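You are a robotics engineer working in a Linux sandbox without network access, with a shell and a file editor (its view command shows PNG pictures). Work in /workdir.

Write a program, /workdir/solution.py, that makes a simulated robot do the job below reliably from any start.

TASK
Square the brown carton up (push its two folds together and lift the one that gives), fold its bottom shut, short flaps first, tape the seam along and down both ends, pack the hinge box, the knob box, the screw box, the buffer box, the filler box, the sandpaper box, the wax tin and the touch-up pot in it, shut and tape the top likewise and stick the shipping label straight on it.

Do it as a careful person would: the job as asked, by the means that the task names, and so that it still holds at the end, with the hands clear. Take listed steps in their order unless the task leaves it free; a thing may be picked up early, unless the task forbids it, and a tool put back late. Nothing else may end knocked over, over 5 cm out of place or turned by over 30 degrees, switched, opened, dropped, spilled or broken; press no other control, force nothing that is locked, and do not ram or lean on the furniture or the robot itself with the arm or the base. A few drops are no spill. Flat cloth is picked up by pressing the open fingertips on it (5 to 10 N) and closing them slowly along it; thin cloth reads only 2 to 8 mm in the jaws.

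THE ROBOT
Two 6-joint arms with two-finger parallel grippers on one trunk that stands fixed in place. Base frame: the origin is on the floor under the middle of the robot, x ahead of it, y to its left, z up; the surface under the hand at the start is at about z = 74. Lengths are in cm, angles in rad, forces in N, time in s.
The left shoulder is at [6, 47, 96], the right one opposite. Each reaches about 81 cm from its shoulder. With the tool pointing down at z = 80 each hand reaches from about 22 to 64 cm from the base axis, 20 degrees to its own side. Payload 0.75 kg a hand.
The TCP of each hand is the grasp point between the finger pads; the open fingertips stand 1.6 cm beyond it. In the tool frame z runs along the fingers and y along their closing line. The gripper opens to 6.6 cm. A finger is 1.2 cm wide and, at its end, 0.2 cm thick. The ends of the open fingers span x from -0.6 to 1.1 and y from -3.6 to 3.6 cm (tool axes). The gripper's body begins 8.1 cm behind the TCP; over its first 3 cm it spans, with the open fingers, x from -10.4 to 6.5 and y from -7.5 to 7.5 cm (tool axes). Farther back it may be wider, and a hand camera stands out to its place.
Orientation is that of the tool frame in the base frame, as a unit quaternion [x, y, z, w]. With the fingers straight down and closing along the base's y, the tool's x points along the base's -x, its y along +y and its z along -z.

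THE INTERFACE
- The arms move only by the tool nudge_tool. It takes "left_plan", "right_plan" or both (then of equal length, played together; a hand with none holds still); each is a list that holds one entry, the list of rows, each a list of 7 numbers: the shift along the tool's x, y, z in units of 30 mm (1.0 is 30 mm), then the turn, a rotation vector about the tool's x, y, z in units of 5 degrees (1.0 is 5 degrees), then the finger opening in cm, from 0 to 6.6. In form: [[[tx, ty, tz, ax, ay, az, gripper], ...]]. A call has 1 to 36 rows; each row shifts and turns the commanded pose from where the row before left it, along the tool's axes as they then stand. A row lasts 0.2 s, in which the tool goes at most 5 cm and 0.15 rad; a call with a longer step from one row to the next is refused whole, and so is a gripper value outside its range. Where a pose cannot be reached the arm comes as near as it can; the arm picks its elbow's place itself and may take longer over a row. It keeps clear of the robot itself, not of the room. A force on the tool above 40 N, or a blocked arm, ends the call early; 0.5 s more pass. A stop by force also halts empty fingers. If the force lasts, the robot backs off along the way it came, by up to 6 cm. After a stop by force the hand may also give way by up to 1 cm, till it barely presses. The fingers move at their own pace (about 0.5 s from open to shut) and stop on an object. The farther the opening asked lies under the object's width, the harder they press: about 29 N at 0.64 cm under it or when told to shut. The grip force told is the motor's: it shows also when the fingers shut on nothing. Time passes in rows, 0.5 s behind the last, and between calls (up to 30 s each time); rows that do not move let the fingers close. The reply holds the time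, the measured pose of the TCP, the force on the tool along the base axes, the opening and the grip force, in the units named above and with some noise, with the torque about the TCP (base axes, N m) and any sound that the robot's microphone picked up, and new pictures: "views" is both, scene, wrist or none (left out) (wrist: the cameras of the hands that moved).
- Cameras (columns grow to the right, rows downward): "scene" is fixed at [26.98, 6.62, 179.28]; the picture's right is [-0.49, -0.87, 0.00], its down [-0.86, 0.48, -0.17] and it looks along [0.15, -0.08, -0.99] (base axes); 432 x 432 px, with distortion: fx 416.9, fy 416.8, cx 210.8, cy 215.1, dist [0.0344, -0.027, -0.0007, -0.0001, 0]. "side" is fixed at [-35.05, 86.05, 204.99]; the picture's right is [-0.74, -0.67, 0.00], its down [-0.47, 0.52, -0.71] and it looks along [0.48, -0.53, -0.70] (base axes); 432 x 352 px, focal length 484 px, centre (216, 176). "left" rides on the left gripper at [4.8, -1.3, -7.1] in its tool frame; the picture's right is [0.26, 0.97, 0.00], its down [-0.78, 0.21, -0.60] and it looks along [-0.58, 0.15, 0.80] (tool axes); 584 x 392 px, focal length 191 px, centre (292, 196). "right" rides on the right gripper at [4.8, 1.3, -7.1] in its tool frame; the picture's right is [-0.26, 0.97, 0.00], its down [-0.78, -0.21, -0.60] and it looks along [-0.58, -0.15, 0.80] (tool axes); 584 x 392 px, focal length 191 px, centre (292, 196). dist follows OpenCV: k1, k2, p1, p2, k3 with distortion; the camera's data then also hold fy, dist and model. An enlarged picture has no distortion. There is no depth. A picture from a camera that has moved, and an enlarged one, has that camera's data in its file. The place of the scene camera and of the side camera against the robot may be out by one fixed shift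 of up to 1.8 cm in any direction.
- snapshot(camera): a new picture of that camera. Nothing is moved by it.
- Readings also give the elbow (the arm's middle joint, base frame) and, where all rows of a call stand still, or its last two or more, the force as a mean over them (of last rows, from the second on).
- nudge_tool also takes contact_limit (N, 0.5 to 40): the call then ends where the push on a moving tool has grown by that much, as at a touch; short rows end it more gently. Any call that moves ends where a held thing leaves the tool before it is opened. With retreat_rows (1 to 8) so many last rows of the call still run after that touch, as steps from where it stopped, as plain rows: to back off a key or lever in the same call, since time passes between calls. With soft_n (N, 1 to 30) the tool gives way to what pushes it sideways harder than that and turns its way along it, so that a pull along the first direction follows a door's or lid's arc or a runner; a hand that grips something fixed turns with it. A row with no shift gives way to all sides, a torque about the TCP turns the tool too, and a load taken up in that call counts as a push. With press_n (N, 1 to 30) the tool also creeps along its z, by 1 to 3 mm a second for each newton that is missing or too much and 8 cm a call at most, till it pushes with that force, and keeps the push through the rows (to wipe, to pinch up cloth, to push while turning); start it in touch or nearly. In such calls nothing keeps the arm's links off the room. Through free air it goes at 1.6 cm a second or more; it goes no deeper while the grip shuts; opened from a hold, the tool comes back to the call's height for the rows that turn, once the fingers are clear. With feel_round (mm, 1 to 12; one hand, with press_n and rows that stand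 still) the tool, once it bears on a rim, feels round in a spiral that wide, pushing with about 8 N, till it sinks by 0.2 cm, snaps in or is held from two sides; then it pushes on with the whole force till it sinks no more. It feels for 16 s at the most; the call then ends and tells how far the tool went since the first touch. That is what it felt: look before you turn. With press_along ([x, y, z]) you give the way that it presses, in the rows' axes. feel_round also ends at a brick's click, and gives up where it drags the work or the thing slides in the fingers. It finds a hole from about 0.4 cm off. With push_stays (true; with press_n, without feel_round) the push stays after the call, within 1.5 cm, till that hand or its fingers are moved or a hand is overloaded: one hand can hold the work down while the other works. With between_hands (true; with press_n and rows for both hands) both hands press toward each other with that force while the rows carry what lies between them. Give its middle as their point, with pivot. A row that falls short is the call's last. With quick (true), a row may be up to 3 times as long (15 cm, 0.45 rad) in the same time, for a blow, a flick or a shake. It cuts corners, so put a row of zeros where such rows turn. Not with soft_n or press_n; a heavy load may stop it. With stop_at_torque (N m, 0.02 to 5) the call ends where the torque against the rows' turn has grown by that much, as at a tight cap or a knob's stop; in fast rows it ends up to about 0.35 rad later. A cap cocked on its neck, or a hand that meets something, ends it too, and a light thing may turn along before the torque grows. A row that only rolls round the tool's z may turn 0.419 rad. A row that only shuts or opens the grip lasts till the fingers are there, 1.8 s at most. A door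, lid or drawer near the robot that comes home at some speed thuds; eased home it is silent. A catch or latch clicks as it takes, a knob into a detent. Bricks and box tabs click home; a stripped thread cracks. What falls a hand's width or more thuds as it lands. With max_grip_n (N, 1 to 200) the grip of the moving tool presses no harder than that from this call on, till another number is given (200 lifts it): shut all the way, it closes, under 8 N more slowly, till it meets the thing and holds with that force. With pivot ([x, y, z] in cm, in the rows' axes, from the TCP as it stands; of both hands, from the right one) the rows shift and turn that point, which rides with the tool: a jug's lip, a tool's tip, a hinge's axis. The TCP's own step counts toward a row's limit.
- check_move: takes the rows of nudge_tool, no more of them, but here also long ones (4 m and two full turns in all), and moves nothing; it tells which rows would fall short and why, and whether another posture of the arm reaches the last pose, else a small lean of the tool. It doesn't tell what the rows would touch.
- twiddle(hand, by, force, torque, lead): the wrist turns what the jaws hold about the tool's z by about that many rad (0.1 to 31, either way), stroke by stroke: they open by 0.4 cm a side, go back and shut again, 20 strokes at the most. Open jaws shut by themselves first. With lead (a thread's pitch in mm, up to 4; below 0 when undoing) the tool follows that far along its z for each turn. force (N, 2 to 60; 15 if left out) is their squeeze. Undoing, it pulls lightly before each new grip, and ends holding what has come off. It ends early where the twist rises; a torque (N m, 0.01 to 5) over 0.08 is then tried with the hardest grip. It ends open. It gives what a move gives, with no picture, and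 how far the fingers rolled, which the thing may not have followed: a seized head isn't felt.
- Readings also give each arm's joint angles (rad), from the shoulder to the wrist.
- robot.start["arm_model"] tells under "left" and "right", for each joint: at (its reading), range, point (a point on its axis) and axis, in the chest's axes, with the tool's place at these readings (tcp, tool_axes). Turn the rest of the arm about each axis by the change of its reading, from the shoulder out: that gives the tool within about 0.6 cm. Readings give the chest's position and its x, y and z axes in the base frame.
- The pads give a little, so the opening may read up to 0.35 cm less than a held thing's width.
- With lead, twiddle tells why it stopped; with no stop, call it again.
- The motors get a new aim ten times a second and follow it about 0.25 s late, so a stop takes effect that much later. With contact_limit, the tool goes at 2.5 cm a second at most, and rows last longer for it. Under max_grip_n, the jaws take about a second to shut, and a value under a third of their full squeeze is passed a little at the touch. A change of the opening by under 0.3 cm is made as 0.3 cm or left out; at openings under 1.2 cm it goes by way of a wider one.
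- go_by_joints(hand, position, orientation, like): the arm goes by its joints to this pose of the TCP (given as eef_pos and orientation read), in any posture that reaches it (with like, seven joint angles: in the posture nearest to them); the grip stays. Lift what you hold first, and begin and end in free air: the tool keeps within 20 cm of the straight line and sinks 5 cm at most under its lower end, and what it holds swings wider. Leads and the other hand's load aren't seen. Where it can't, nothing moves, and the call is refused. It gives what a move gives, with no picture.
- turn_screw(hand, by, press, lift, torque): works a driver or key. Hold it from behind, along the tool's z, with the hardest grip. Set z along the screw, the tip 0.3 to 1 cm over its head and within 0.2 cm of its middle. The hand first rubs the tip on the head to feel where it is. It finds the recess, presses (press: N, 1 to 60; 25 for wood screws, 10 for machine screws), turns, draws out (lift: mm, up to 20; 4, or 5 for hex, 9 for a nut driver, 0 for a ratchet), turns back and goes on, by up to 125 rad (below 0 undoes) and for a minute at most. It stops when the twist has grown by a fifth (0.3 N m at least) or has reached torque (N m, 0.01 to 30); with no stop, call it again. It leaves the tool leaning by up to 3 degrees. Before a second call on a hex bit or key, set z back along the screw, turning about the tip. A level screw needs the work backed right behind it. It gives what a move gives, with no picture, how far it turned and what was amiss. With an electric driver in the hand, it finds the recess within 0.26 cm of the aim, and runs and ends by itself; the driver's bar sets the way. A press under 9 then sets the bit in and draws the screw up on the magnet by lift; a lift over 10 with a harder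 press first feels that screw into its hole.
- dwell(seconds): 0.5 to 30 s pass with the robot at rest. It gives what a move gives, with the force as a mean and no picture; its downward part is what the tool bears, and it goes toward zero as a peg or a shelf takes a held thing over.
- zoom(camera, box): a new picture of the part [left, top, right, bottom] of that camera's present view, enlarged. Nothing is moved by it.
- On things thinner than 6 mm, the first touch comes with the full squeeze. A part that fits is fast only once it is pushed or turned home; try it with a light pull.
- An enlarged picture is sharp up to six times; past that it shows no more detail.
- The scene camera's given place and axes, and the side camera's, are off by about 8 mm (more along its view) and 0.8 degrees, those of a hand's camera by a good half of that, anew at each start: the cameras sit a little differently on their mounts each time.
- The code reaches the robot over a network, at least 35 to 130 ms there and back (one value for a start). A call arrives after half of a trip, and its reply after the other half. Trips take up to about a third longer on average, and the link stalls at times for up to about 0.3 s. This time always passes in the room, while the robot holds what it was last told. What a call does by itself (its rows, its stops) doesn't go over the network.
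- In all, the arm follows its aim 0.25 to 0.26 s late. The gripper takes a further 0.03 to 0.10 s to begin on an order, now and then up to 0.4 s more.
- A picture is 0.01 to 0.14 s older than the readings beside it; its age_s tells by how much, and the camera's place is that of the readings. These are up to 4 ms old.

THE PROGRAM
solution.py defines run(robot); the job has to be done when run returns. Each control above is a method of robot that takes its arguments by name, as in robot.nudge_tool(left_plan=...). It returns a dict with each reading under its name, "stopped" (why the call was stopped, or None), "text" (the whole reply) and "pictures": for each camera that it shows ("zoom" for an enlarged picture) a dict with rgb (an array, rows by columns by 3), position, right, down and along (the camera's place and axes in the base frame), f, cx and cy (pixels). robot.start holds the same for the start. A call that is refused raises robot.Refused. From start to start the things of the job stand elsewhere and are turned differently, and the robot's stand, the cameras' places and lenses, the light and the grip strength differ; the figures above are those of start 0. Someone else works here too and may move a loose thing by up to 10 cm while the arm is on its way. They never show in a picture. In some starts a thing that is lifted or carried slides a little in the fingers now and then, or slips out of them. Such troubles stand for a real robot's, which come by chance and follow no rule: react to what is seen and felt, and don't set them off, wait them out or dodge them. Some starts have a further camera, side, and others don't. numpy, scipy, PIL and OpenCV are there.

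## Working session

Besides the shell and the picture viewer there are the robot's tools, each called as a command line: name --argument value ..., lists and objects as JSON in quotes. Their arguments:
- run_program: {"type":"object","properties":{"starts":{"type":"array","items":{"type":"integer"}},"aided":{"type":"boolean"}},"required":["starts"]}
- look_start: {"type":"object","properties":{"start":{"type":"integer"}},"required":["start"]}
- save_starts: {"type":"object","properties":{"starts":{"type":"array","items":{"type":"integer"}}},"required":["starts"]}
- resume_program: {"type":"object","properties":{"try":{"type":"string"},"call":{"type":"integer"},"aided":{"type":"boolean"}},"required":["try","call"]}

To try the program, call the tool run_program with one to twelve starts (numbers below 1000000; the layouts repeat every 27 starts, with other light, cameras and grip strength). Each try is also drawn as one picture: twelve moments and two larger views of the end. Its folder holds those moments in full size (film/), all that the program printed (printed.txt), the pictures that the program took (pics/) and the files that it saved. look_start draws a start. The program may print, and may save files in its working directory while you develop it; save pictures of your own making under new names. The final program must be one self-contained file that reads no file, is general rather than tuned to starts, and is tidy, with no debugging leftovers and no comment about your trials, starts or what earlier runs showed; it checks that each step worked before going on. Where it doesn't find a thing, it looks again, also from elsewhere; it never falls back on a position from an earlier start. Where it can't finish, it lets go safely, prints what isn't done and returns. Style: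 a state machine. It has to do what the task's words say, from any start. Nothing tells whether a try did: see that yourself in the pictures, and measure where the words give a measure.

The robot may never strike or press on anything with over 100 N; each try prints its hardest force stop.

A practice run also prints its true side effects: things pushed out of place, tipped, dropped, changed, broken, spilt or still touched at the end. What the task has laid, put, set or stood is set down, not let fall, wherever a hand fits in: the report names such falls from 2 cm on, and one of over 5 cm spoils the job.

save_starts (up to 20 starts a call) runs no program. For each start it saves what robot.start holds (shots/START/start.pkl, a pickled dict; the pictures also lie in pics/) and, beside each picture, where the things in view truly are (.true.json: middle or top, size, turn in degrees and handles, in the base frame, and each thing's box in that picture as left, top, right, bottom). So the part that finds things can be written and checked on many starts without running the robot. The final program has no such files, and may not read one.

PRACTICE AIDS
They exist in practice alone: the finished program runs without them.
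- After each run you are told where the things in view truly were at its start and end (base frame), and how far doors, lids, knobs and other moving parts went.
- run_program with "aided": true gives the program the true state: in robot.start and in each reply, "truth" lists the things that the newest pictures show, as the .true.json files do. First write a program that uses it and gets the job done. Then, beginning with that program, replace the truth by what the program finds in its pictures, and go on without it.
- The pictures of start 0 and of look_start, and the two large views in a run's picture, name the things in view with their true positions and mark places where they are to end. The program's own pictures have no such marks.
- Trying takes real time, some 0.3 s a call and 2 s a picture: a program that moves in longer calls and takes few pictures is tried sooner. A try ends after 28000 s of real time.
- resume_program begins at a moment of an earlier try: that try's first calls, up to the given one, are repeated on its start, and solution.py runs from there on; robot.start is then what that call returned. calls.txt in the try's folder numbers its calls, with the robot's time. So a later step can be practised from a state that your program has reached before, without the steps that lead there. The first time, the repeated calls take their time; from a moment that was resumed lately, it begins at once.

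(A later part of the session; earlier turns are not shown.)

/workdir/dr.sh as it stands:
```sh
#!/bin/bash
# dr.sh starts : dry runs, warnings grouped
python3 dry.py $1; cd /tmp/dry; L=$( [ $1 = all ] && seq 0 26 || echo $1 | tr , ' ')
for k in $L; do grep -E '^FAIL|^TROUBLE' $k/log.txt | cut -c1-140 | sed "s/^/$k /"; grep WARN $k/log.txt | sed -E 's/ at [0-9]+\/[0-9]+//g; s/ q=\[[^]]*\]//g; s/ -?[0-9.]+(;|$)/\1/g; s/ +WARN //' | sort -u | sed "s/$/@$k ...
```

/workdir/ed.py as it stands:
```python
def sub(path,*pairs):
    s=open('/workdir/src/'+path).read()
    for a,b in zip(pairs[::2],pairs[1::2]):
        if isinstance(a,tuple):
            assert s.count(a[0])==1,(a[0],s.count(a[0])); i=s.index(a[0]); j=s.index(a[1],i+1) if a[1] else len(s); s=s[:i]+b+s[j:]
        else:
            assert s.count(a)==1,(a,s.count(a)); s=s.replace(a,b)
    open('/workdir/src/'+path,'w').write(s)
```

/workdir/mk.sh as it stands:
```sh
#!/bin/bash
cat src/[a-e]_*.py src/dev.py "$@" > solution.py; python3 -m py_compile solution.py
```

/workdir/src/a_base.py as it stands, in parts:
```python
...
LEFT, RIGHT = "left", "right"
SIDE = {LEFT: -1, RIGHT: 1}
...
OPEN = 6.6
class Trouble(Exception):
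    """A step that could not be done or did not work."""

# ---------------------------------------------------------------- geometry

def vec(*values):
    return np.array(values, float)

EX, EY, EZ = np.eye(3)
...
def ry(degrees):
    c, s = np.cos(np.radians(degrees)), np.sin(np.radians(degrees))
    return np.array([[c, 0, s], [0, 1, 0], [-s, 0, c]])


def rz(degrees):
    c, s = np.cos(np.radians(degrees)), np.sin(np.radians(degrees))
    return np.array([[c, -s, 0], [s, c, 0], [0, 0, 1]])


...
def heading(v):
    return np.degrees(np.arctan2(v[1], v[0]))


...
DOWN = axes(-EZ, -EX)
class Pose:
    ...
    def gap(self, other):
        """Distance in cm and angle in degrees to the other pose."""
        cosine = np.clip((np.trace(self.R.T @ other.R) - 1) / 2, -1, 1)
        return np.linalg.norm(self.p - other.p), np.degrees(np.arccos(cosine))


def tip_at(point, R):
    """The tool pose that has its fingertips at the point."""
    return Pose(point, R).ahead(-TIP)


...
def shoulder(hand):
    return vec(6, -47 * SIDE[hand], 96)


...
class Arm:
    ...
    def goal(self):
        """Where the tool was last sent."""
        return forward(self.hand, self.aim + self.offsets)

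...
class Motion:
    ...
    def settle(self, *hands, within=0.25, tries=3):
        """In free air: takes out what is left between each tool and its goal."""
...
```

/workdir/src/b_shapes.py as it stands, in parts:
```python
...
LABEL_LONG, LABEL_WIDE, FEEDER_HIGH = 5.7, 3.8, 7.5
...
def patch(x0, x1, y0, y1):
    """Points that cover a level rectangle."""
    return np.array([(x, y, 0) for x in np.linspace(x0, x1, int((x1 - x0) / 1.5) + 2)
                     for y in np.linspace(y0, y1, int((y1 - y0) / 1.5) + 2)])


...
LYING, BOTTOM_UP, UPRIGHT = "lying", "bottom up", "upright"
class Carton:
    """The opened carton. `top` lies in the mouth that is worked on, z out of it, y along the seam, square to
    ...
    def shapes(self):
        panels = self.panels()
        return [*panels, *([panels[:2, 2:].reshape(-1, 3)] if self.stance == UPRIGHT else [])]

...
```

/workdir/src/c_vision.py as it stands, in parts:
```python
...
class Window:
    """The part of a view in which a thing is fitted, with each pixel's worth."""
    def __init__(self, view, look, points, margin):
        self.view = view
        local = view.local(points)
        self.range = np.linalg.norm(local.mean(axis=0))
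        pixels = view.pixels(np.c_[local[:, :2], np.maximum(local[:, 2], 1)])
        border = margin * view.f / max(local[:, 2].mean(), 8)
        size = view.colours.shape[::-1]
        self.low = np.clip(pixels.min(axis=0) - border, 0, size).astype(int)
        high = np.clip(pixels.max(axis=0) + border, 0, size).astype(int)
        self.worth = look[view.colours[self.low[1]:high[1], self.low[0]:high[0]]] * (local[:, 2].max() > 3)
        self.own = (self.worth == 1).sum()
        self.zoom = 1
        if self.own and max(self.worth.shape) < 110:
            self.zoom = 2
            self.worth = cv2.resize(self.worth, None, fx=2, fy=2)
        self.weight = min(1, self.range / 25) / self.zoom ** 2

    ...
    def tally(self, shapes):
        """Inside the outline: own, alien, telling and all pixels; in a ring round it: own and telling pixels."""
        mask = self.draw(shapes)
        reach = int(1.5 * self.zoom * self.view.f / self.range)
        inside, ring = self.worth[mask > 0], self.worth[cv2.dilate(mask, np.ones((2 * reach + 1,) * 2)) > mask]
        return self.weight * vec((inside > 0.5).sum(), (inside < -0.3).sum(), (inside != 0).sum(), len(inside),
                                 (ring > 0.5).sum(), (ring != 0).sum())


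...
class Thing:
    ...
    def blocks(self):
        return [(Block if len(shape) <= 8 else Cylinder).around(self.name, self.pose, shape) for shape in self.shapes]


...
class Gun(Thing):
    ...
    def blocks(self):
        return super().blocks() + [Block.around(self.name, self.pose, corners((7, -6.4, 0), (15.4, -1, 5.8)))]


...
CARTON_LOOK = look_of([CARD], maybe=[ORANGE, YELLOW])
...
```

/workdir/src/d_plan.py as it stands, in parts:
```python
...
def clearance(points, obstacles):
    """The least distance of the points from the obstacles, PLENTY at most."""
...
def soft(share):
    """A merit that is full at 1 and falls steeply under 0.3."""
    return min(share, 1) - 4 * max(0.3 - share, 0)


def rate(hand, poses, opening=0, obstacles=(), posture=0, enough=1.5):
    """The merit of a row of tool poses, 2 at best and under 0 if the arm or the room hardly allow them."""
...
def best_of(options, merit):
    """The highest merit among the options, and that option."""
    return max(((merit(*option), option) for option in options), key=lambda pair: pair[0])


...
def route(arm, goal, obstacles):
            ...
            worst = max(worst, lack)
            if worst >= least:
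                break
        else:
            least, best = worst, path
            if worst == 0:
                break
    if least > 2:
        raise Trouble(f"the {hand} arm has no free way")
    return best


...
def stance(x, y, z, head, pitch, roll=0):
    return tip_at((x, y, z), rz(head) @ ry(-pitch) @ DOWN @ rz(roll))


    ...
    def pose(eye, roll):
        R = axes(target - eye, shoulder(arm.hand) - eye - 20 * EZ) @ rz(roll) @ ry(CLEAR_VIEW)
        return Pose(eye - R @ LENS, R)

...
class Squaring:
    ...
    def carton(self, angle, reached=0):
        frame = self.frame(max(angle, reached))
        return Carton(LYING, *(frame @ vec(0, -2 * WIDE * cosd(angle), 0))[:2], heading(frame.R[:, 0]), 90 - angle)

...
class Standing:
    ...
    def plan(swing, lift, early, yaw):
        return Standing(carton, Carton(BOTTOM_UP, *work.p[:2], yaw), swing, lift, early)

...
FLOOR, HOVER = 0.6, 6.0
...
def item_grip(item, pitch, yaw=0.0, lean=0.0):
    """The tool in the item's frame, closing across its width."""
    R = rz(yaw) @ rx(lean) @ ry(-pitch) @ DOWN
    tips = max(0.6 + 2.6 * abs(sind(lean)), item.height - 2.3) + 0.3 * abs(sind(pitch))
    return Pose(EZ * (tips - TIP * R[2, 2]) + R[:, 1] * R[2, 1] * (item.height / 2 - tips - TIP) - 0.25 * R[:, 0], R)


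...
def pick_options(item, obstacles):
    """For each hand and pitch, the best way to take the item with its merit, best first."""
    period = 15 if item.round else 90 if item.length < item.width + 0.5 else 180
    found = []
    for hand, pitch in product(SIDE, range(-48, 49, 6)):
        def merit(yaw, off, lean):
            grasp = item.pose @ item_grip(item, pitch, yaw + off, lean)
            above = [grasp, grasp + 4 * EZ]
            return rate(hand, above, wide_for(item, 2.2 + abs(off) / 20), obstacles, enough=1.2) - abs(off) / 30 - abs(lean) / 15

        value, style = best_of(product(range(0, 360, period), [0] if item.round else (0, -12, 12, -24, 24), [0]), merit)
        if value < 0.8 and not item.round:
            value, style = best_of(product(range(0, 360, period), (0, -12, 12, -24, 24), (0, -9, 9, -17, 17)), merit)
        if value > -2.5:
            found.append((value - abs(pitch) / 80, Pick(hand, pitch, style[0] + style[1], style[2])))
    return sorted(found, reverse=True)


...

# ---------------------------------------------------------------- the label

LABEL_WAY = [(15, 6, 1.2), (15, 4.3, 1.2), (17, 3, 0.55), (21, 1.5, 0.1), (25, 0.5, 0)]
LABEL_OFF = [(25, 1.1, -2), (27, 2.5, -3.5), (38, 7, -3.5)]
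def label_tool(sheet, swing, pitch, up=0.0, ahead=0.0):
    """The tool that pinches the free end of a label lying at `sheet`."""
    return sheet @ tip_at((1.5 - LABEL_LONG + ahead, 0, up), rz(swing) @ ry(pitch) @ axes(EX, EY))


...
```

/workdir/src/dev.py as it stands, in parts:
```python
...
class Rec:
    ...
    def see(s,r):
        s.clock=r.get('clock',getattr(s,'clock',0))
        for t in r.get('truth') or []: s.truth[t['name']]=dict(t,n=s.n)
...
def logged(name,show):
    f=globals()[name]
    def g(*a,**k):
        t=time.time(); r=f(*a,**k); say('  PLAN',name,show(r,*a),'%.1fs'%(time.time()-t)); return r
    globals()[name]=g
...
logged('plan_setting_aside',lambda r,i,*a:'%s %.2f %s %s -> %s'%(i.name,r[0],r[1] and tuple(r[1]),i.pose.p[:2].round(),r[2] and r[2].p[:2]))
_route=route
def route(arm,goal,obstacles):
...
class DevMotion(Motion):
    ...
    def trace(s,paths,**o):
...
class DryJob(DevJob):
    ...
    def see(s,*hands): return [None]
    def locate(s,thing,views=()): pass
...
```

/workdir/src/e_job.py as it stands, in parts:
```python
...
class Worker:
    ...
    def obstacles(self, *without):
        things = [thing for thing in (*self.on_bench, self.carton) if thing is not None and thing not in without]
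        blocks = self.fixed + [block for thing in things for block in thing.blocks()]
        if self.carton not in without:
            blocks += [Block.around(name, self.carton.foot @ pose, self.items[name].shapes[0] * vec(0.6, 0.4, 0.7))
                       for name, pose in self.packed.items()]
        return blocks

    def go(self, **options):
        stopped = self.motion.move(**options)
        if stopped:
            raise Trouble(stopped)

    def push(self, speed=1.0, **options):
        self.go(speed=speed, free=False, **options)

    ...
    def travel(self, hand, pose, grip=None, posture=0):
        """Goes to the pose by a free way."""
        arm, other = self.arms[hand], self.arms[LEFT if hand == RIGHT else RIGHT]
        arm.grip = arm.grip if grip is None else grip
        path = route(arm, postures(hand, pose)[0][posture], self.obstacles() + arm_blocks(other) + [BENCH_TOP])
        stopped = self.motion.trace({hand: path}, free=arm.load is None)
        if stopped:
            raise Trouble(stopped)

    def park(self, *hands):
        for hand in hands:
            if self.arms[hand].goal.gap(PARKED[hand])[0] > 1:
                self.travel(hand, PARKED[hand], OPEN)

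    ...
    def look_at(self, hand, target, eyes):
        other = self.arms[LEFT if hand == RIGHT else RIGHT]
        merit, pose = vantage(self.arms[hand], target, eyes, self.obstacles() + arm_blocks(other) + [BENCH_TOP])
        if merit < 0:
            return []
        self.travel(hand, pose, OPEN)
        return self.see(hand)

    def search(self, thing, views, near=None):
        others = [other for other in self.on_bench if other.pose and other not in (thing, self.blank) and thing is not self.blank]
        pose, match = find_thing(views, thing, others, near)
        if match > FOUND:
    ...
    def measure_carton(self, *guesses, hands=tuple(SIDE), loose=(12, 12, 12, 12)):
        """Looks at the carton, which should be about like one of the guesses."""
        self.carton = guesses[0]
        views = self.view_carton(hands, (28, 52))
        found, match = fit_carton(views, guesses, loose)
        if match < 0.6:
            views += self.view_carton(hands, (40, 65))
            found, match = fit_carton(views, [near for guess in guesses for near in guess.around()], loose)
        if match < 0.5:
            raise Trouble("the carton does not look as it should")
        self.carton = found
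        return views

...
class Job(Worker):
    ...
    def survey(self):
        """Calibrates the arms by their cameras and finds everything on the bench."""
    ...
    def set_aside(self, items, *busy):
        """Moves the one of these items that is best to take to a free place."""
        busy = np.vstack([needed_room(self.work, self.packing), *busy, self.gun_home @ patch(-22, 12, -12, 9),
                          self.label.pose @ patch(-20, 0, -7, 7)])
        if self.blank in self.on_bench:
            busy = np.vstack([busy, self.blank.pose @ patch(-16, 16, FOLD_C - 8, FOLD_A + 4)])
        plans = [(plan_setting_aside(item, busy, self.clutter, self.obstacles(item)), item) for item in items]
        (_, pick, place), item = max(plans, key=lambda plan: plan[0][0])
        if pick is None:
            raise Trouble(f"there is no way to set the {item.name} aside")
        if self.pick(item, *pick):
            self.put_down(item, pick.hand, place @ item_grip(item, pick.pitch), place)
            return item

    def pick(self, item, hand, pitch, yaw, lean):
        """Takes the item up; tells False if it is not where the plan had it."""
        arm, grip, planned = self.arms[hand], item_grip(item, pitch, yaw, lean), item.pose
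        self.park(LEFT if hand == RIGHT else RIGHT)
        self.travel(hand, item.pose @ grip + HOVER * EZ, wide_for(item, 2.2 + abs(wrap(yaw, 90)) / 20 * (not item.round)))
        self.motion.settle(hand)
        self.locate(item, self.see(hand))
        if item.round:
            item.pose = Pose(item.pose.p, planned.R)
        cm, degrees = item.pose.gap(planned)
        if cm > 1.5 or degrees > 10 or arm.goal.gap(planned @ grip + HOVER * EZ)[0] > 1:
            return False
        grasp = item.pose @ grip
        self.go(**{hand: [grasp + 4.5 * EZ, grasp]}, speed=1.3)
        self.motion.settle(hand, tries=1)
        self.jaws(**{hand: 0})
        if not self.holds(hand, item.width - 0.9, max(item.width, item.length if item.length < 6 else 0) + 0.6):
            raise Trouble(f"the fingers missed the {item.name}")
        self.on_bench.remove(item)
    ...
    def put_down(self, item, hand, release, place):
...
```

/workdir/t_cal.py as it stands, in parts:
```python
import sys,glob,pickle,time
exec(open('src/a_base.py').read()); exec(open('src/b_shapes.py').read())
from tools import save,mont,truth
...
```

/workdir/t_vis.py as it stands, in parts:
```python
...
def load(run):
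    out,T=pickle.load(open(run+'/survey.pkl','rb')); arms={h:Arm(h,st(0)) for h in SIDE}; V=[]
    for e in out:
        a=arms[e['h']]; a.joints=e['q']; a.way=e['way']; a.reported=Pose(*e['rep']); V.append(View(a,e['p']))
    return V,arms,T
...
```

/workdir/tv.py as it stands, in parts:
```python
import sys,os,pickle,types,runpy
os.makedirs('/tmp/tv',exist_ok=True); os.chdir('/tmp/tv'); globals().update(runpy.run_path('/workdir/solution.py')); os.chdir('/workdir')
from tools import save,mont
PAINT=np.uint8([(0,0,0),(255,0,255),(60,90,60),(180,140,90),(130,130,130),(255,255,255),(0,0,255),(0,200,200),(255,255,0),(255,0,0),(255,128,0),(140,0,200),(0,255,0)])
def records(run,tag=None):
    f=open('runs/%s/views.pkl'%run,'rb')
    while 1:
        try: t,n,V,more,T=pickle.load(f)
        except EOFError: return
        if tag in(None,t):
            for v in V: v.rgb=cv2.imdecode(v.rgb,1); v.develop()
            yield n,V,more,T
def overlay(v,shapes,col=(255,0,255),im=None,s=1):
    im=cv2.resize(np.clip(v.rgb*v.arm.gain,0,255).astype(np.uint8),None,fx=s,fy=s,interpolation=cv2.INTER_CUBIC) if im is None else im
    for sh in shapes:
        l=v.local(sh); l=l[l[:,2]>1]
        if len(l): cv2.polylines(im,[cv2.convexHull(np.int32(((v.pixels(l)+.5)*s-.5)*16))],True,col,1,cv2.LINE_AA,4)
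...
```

View /workdir/v/b.png

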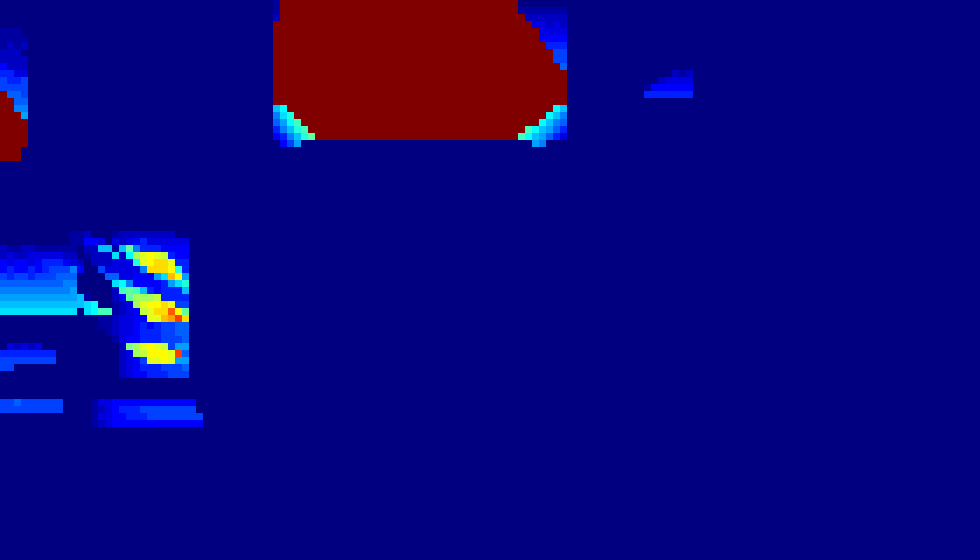

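```bash
cd /workdir; cat > p1.py <<'E'
from ed import sub
sub('c_vision.py','''        self.view = view
        local''','''        self.view, self.margin = view, margin
        local''','reach = int(1.5 * self.zoom','reach = int(self.margin / 2 * self.zoom')
sub('d_plan.py','''        if value > -2.5:''','''        if value > -0.2:''','''# ---------------------------------------------------------------- the label
''','''def plan_dragging(item, obstacles):
    """The merit, the hand and its way that drag the item toward that hand's shoulder under the fingertips."""
    outline = item.pose @ patch(-item.length / 2, item.length / 2, -item.width / 2, item.width / 2) + 1.5 * EZ

    def way(hand, aside, pitch, swing):
        home = heading(shoulder(hand) - item.pose.p)
        first = tip_at(item.pose.p + (item.height - 0.9) * EZ, rz(home + 180 + swing) @ ry(-pitch) @ DOWN)
        return [first + HOVER * EZ, first, first + 8 * rz(home + aside)[:, 0]]

    def merit(hand, aside, pitch, swing):
        poses = way(hand, aside, pitch, swing)
        room = min(clearance(outline + (poses[2].p - poses[1].p) * part, obstacles) + 1.5 - 1.5 * part for part in (0.3, 0.6, 1))
        return rate(hand, poses, 2, obstacles) + 2 * soft(room / 3) - abs(aside) / 90 - pitch / 100 - abs(swing) / 100

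    value, option = best_of(product(SIDE, range(-80, 81, 20), (10, 25, 40, 52), (0, -30, 30)), merit)
    return value, option[0], way(*option)


# ---------------------------------------------------------------- the label
''')
sub('e_job.py','''        if pick is None:
            raise Trouble(f"there is no way to set the {item.name} aside")
        if self.pick(item, *pick):
            self.put_down(item, pick.hand, place @ item_grip(item, pick.pitch), place)
            return item
''','''        if pick is None:
            self.drag(items)
        elif self.pick(item, *pick):
            self.put_down(item, pick.hand, place @ item_grip(item, pick.pitch), place)
            return item

    def drag(self, items):
        """Draws one of these items, which no hand can take where they stand, into the open."""
        plans = [(*plan_dragging(item, self.obstacles(item)), item) for item in items]
        merit, hand, way, item = max(plans, key=lambda plan: plan[0])
        if merit < 0:
            raise Trouble(f"the {item.name} is out of reach")
        planned = item.pose
        self.park(LEFT if hand == RIGHT else RIGHT)
        self.travel(hand, way[0], 2)
        self.motion.settle(hand)
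        self.locate(item, self.see(hand))
        if item.pose.gap(planned)[0] < 1.5 and self.arms[hand].goal.gap(way[0])[0] < 1:
            above, first, last = (pose + (item.pose.p - planned.p) for pose in way)
            self.push(**{hand: [first + 2 * EZ, first, last, last + 2 * EZ]}, speed=0.8)
            item.pose += last.p - first.p
            self.go(**{hand: above + (last.p - first.p)}, speed=2)
            self.locate(item, self.see(hand))
''','''        if merit < 0:
            return []
        self.travel(hand, pose, OPEN)
        return self.see(hand)
''','''        if merit < 0:
            return []
        try:
            self.travel(hand, pose, OPEN)
        except NoWay:
            return []
        return self.see(hand)
''')
sub('a_base.py','''

# ---------------------------------------------------------------- geometry
''','''

class NoWay(Trouble):
    """A pose that the arm cannot get to."""


# ---------------------------------------------------------------- geometry
''')
sub('d_plan.py','raise Trouble(f"the {hand} arm has no free way")','raise NoWay(f"the {hand} arm has no free way")')
sub('e_job.py','''        stopped = self.motion.trace({hand: path}, free=arm.load is None)
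        if stopped:
            raise Trouble(stopped)
''','''        stopped = self.motion.trace({hand: path}, free=arm.load is None)
        if stopped:
            raise (NoWay if "out of reach" in stopped else Trouble)(stopped)
''')
sub('dev.py',"_route=route","logged('plan_dragging',lambda r,i,*a:'%s %.2f %s %s'%(i.name,r[0],r[1],r[2][2].p))\n_route=route")
E
python3 p1.py; ./mk.sh; cat > t3.py <<'E'
from tv import *
import glob
for d in sorted(glob.glob('runs/07[78]*')):
  o=[]
  for n,V,(g,loose,c),T in records(d[5:],'carton'):
    own,alien,known,area,spill,ring=sum(Window(v,CARTON_LOOK,np.vstack(c.shapes()),9).tally(c.shapes()) for v in V[:6]); o.append('%s%.2f'%(c.stance[0],1-2*alien/known-1.5*spill/ring))
  print(d[5:],*o[:22])
E
python3 t3.py; ./dr.sh all | grep -v "stow:"; grep -h "plan_dragging" /tmp/dry/*/log.txt; grep -c plan_dragging /tmp/dry/*/log.txt | grep -v ":0"
```

```text
077_start29 l0.85 b0.71 b0.67
077_start35 l0.91 b0.79 b0.95 b0.90 b0.87 b0.90 u0.91 u0.76 u0.83 u0.91 u0.93
077_start47 l0.91 b0.75 b0.71
078_start29 l0.92 l0.93 l0.86 b0.88 b0.72 b0.73 b0.90 b0.87 b0.85 b0.89 b0.84 b0.87 b0.90 b0.89 u0.88 u0.68
078_start31 l0.79 l0.80 b0.84 b0.92 b0.84 b0.73 b0.87 b0.82 b0.83
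078_start44 l0.80 l0.74 l0.74 l0.75 l0.76 l0.75
078_start47 l0.91 b0.83 l-0.66 l0.29 l0.30 l0.18 b0.55
drag:1813 left/buffer box: 7
drag:1813 left/filler box: 26
drag:1813 left/screw box: 15
fetch_gun:2034 right/tape gun: 8 11 16 25 26
lay_label:2228 right slack: 11 17
lay_label:2231 right slack: 11 17
lay_label:2232 right slack: 11 17
pick:1831 left/sandpaper box: 8
stand:1973 left/robot's stand: 2 3 4 5 8 9 12 17 18 19 22 23 24 25
take_label:2210 right/carton: 11
take_label:2210 right/tape gun: 17
take_label:2212 right/carton: 11
take_label:2212 right/tape gun: 17
take_label:2214 right/shipping label: 0 1 2 3 4 5 7 8 9 10 13 14 18 21 22 23 24
take_label:2214 right/shipping label; right/carton: 11
take_label:2215 right/carton: 11
turn_over:2120 right slack: 6 15
turn_over:2120 right/tape gun: 16 26
turn_over:2123 right/tape gun: 16 26
  PLAN plan_dragging screw box 2.99 left [58.75 17.11 76.89] 0.2s
  PLAN plan_dragging filler box 2.76 left [56.39 12.53 76.29] 0.2s
  PLAN plan_dragging buffer box 2.98 left [57.64 15.87 76.29] 0.2s
/tmp/dry/15/log.txt:1
/tmp/dry/26/log.txt:1
/tmp/dry/7/log.txt:1
```

```bash
cd /workdir; python3 - <<'E'
from ed import sub
sub('e_job.py','if match < 0.6:\n            views +=','if match < 0.68:\n            views +=','''        if match < 0.5:
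            raise Trouble("the carton''','''        if match < 0.58:
            raise Trouble("the carton''')
E
./mk.sh; grep -h plan_label /tmp/dry/{0..26}/log.txt | awk '{printf "%d:%s%s%s  ",NR-1,$3,$4,$5}'; echo; cat > t4.py <<'E'
from tv import *
import json,glob
np.set_printoptions(precision=1,suppress=True,linewidth=200)
def job(k):
    G=DryJob.survey.__globals__; G['DRY']=str(k)
    class R: start=pickle.load(open('shots/%d/start.pkl'%k,'rb')); Refused=1
    j=DryJob(R()); j.survey(); j.on_bench=[j.gun,j.label]; j.carton=Carton(UPRIGHT,*j.work.p[:2],53,0,90,90,90,90); return j
if __name__=='__main__':
  S=range(-60,81,10); print('      ',np.array(S))
  for k in (11,17,0):
    j=job(k); print(k,j.label.pose.p,j.label.yaw,j.gun.pose.p,j.gun.yaw); sheet=j.label.pose+FEEDER_HIGH*EZ; ob=j.obstacles(j.label,j.carton)+j.label.blocks()[:1]
    for pitch in (15,27,38):
        o=[]
        for swing in S:
            pinch=label_tool(sheet,swing,pitch); back=sheet.R@rz(swing)@-EX
            o.append(rate(RIGHT,[pinch+3.5*back,pinch,pinch+4*back+11*EZ],2.5,ob+j.carton.blocks(),1,1.0))
        print('pick',pitch,np.array(o))
  for yaw in (-90,90,0,180):
   for post in (0,1):
    print('lay',yaw,post,np.array([rate(RIGHT,[label_tool(j.carton.top@Pose((3.8,0,.3),rz(yaw)),sw,*st) for st in ((15,10,1.2),*LABEL_WAY[::4],*LABEL_OFF)],0,ob,post) for sw in S]))
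E
python3 t4.py
```

```text
0:1.88(10,15)  1:1.88(10,15)  2:1.88(10,15)  3:1.88(10,15)  4:1.88(10,15)  5:1.88(10,15)  6:1.75(10,21)  7:1.88(10,15)  8:1.88(10,15)  9:1.88(10,15)  10:1.88(10,15)  11:-1.94(0,15)  12:1.64(10,27)  13:1.88(10,15)  14:1.88(10,15)  15:1.75(10,21)  16:1.24(20,21)  17:-4.14(0,27)  18:1.88(10,15)  19:1.75(10,21)  20:1.75(10,21)  21:1.88(10,15)  22:1.88(10,15)  23:1.88(10,15)  24:1.18(50,15)  25:1.56(10,27)  26:1.24(20,21)  
       [-60 -50 -40 -30 -20 -10   0  10  20  30  40  50  60  70  80]
11 [ 63.1 -15.3  74. ] -26.0 [ 47.6 -36.3  74. ] 10.0
pick 15 [-23.6 -21.4 -21.4 -21.4 -21.4  -9.2  -1.9  -1.9  -1.9  -1.9  -1.9  -1.9  -1.9   1.6  -2.4]
pick 27 [-22.  -21.4 -21.4 -21.4 -21.4  -2.8  -1.9  -1.9  -1.9  -1.9  -1.9  -1.7  -2.2   1.6  -1.8]
pick 38 [-21.4 -21.4 -21.4 -21.4 -21.4  -4.   -1.9  -1.9  -1.8  -1.9  -1.9  -4.5 -10.4 -21.2 -14. ]
17 [ 75.3 -38.   74. ] 20.0 [ 51.7 -49.2  74. ] 10.0
pick 15 [  1.2   1.4   1.6   1.7   1.7  -6.2  -6.2  -6.2  -6.2  -6.2  -6.2 -12.4 -21.4 -21.4 -21.4]
pick 27 [  1.4   1.6   1.8   1.9  -0.6  -5.9  -3.9  -3.9  -5.9  -5.9  -5.9 -10.5 -21.4 -21.4 -21.4]
pick 38 [  1.5   1.7   1.9   1.7  -9.1 -49.1 -25.2 -17.4 -13.6 -11.6 -11.  -13.8 -21.4 -21.4 -21.4]
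0 [ 65.5 -38.   74. ] 0.0 [ 46.  -54.5  74. ] 10.0
pick 15 [-0.9 -1.2 -1.4 -1.9  1.9  2.   2.   2.   2.  -3.  -6.2 -6.2 -6.2 -6.2 -6.2]
pick 27 [ 1.4  1.6  1.8  1.9  2.   2.   2.   1.9  2.  -0.4 -3.9 -3.9 -3.9 -3.2 -3.8]
pick 38 [  1.5   1.7   1.9   2.    2.    2.   -1.5 -12.9  -1.5  -0.    1.5   1.8   1.9   1.7  -0.8]
lay -90 0 [-25.7 -21.7 -21.4 -21.4 -21.4 -21.4   2.    2.    2.    2.    2.    2.    2.    1.8   1.7]
lay -90 1 [-38.8 -34.8 -30.6 -26.2 -21.6 -21.4  -7.9   1.9   2.    2.    2.    2.    2.    2.    2. ]
lay 90 0 [  2.    2.    2.    2.    2.    2.    1.6 -21.4 -21.4 -21.4 -21.4 -22.2 -26.1 -29.5 -31.9]
lay 90 1 [  2.    2.    2.    2.    2.    1.8  -8.7 -21.4 -22.2 -26.7 -31.1 -35.3 -39.2 -42.7 -45. ]
lay 0 0 [ 2.   2.   2.   2.   2.  -0.5 -9.1  1.3  2.   2.   2.   2.   2.   2.   2. ]
lay 0 1 [ 2.   2.   2.   2.   2.  -0.5 -9.1  1.3  2.   2.   2.   2.   2.   2.   2. ]
lay 180 0 [-21.4 -21.4 -21.4 -24.6 -28.3 -31.2 -32.3 -30.9 -27.9 -24.2 -21.4 -21.4 -21.4 -21.4 -21.4]
lay 180 1 [-24.8 -29.3 -33.6 -37.7 -41.4 -44.3 -45.4 -44.1 -41.1 -37.3 -33.2 -28.8 -24.3 -21.4 -21.4]
```

```bash
cd /workdir; ls; wc -l src/*.py; ls runs | tail -5
```

```text
__pycache__
ba.py
cal.py
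dr.sh
dry.py
ed.py
exp
extra.pkl
geo.py
h1.py
lag.py
lag2.py
lag3.py
lay.py
lg.py
lg.sh
mk.sh
p1.py
pics
rect.py
res.py
runs
shots
solution.py
src
src_c9
st.sh
start0
t2.py
t3.py
t4.py
t_cal.py
t_gun.py
t_reach.py
t_vis.py
tl.sh
tools.py
tv.py
v
   393 src/a_base.py
   144 src/b_shapes.py
   428 src/c_vision.py
   536 src/d_plan.py
   218 src/dev.py
   822 src/e_job.py
    38 src/kin.py
    31 src/x0.py
  2610 total
085_start0
086_start29
086_start31
086_start44
086_start47
```

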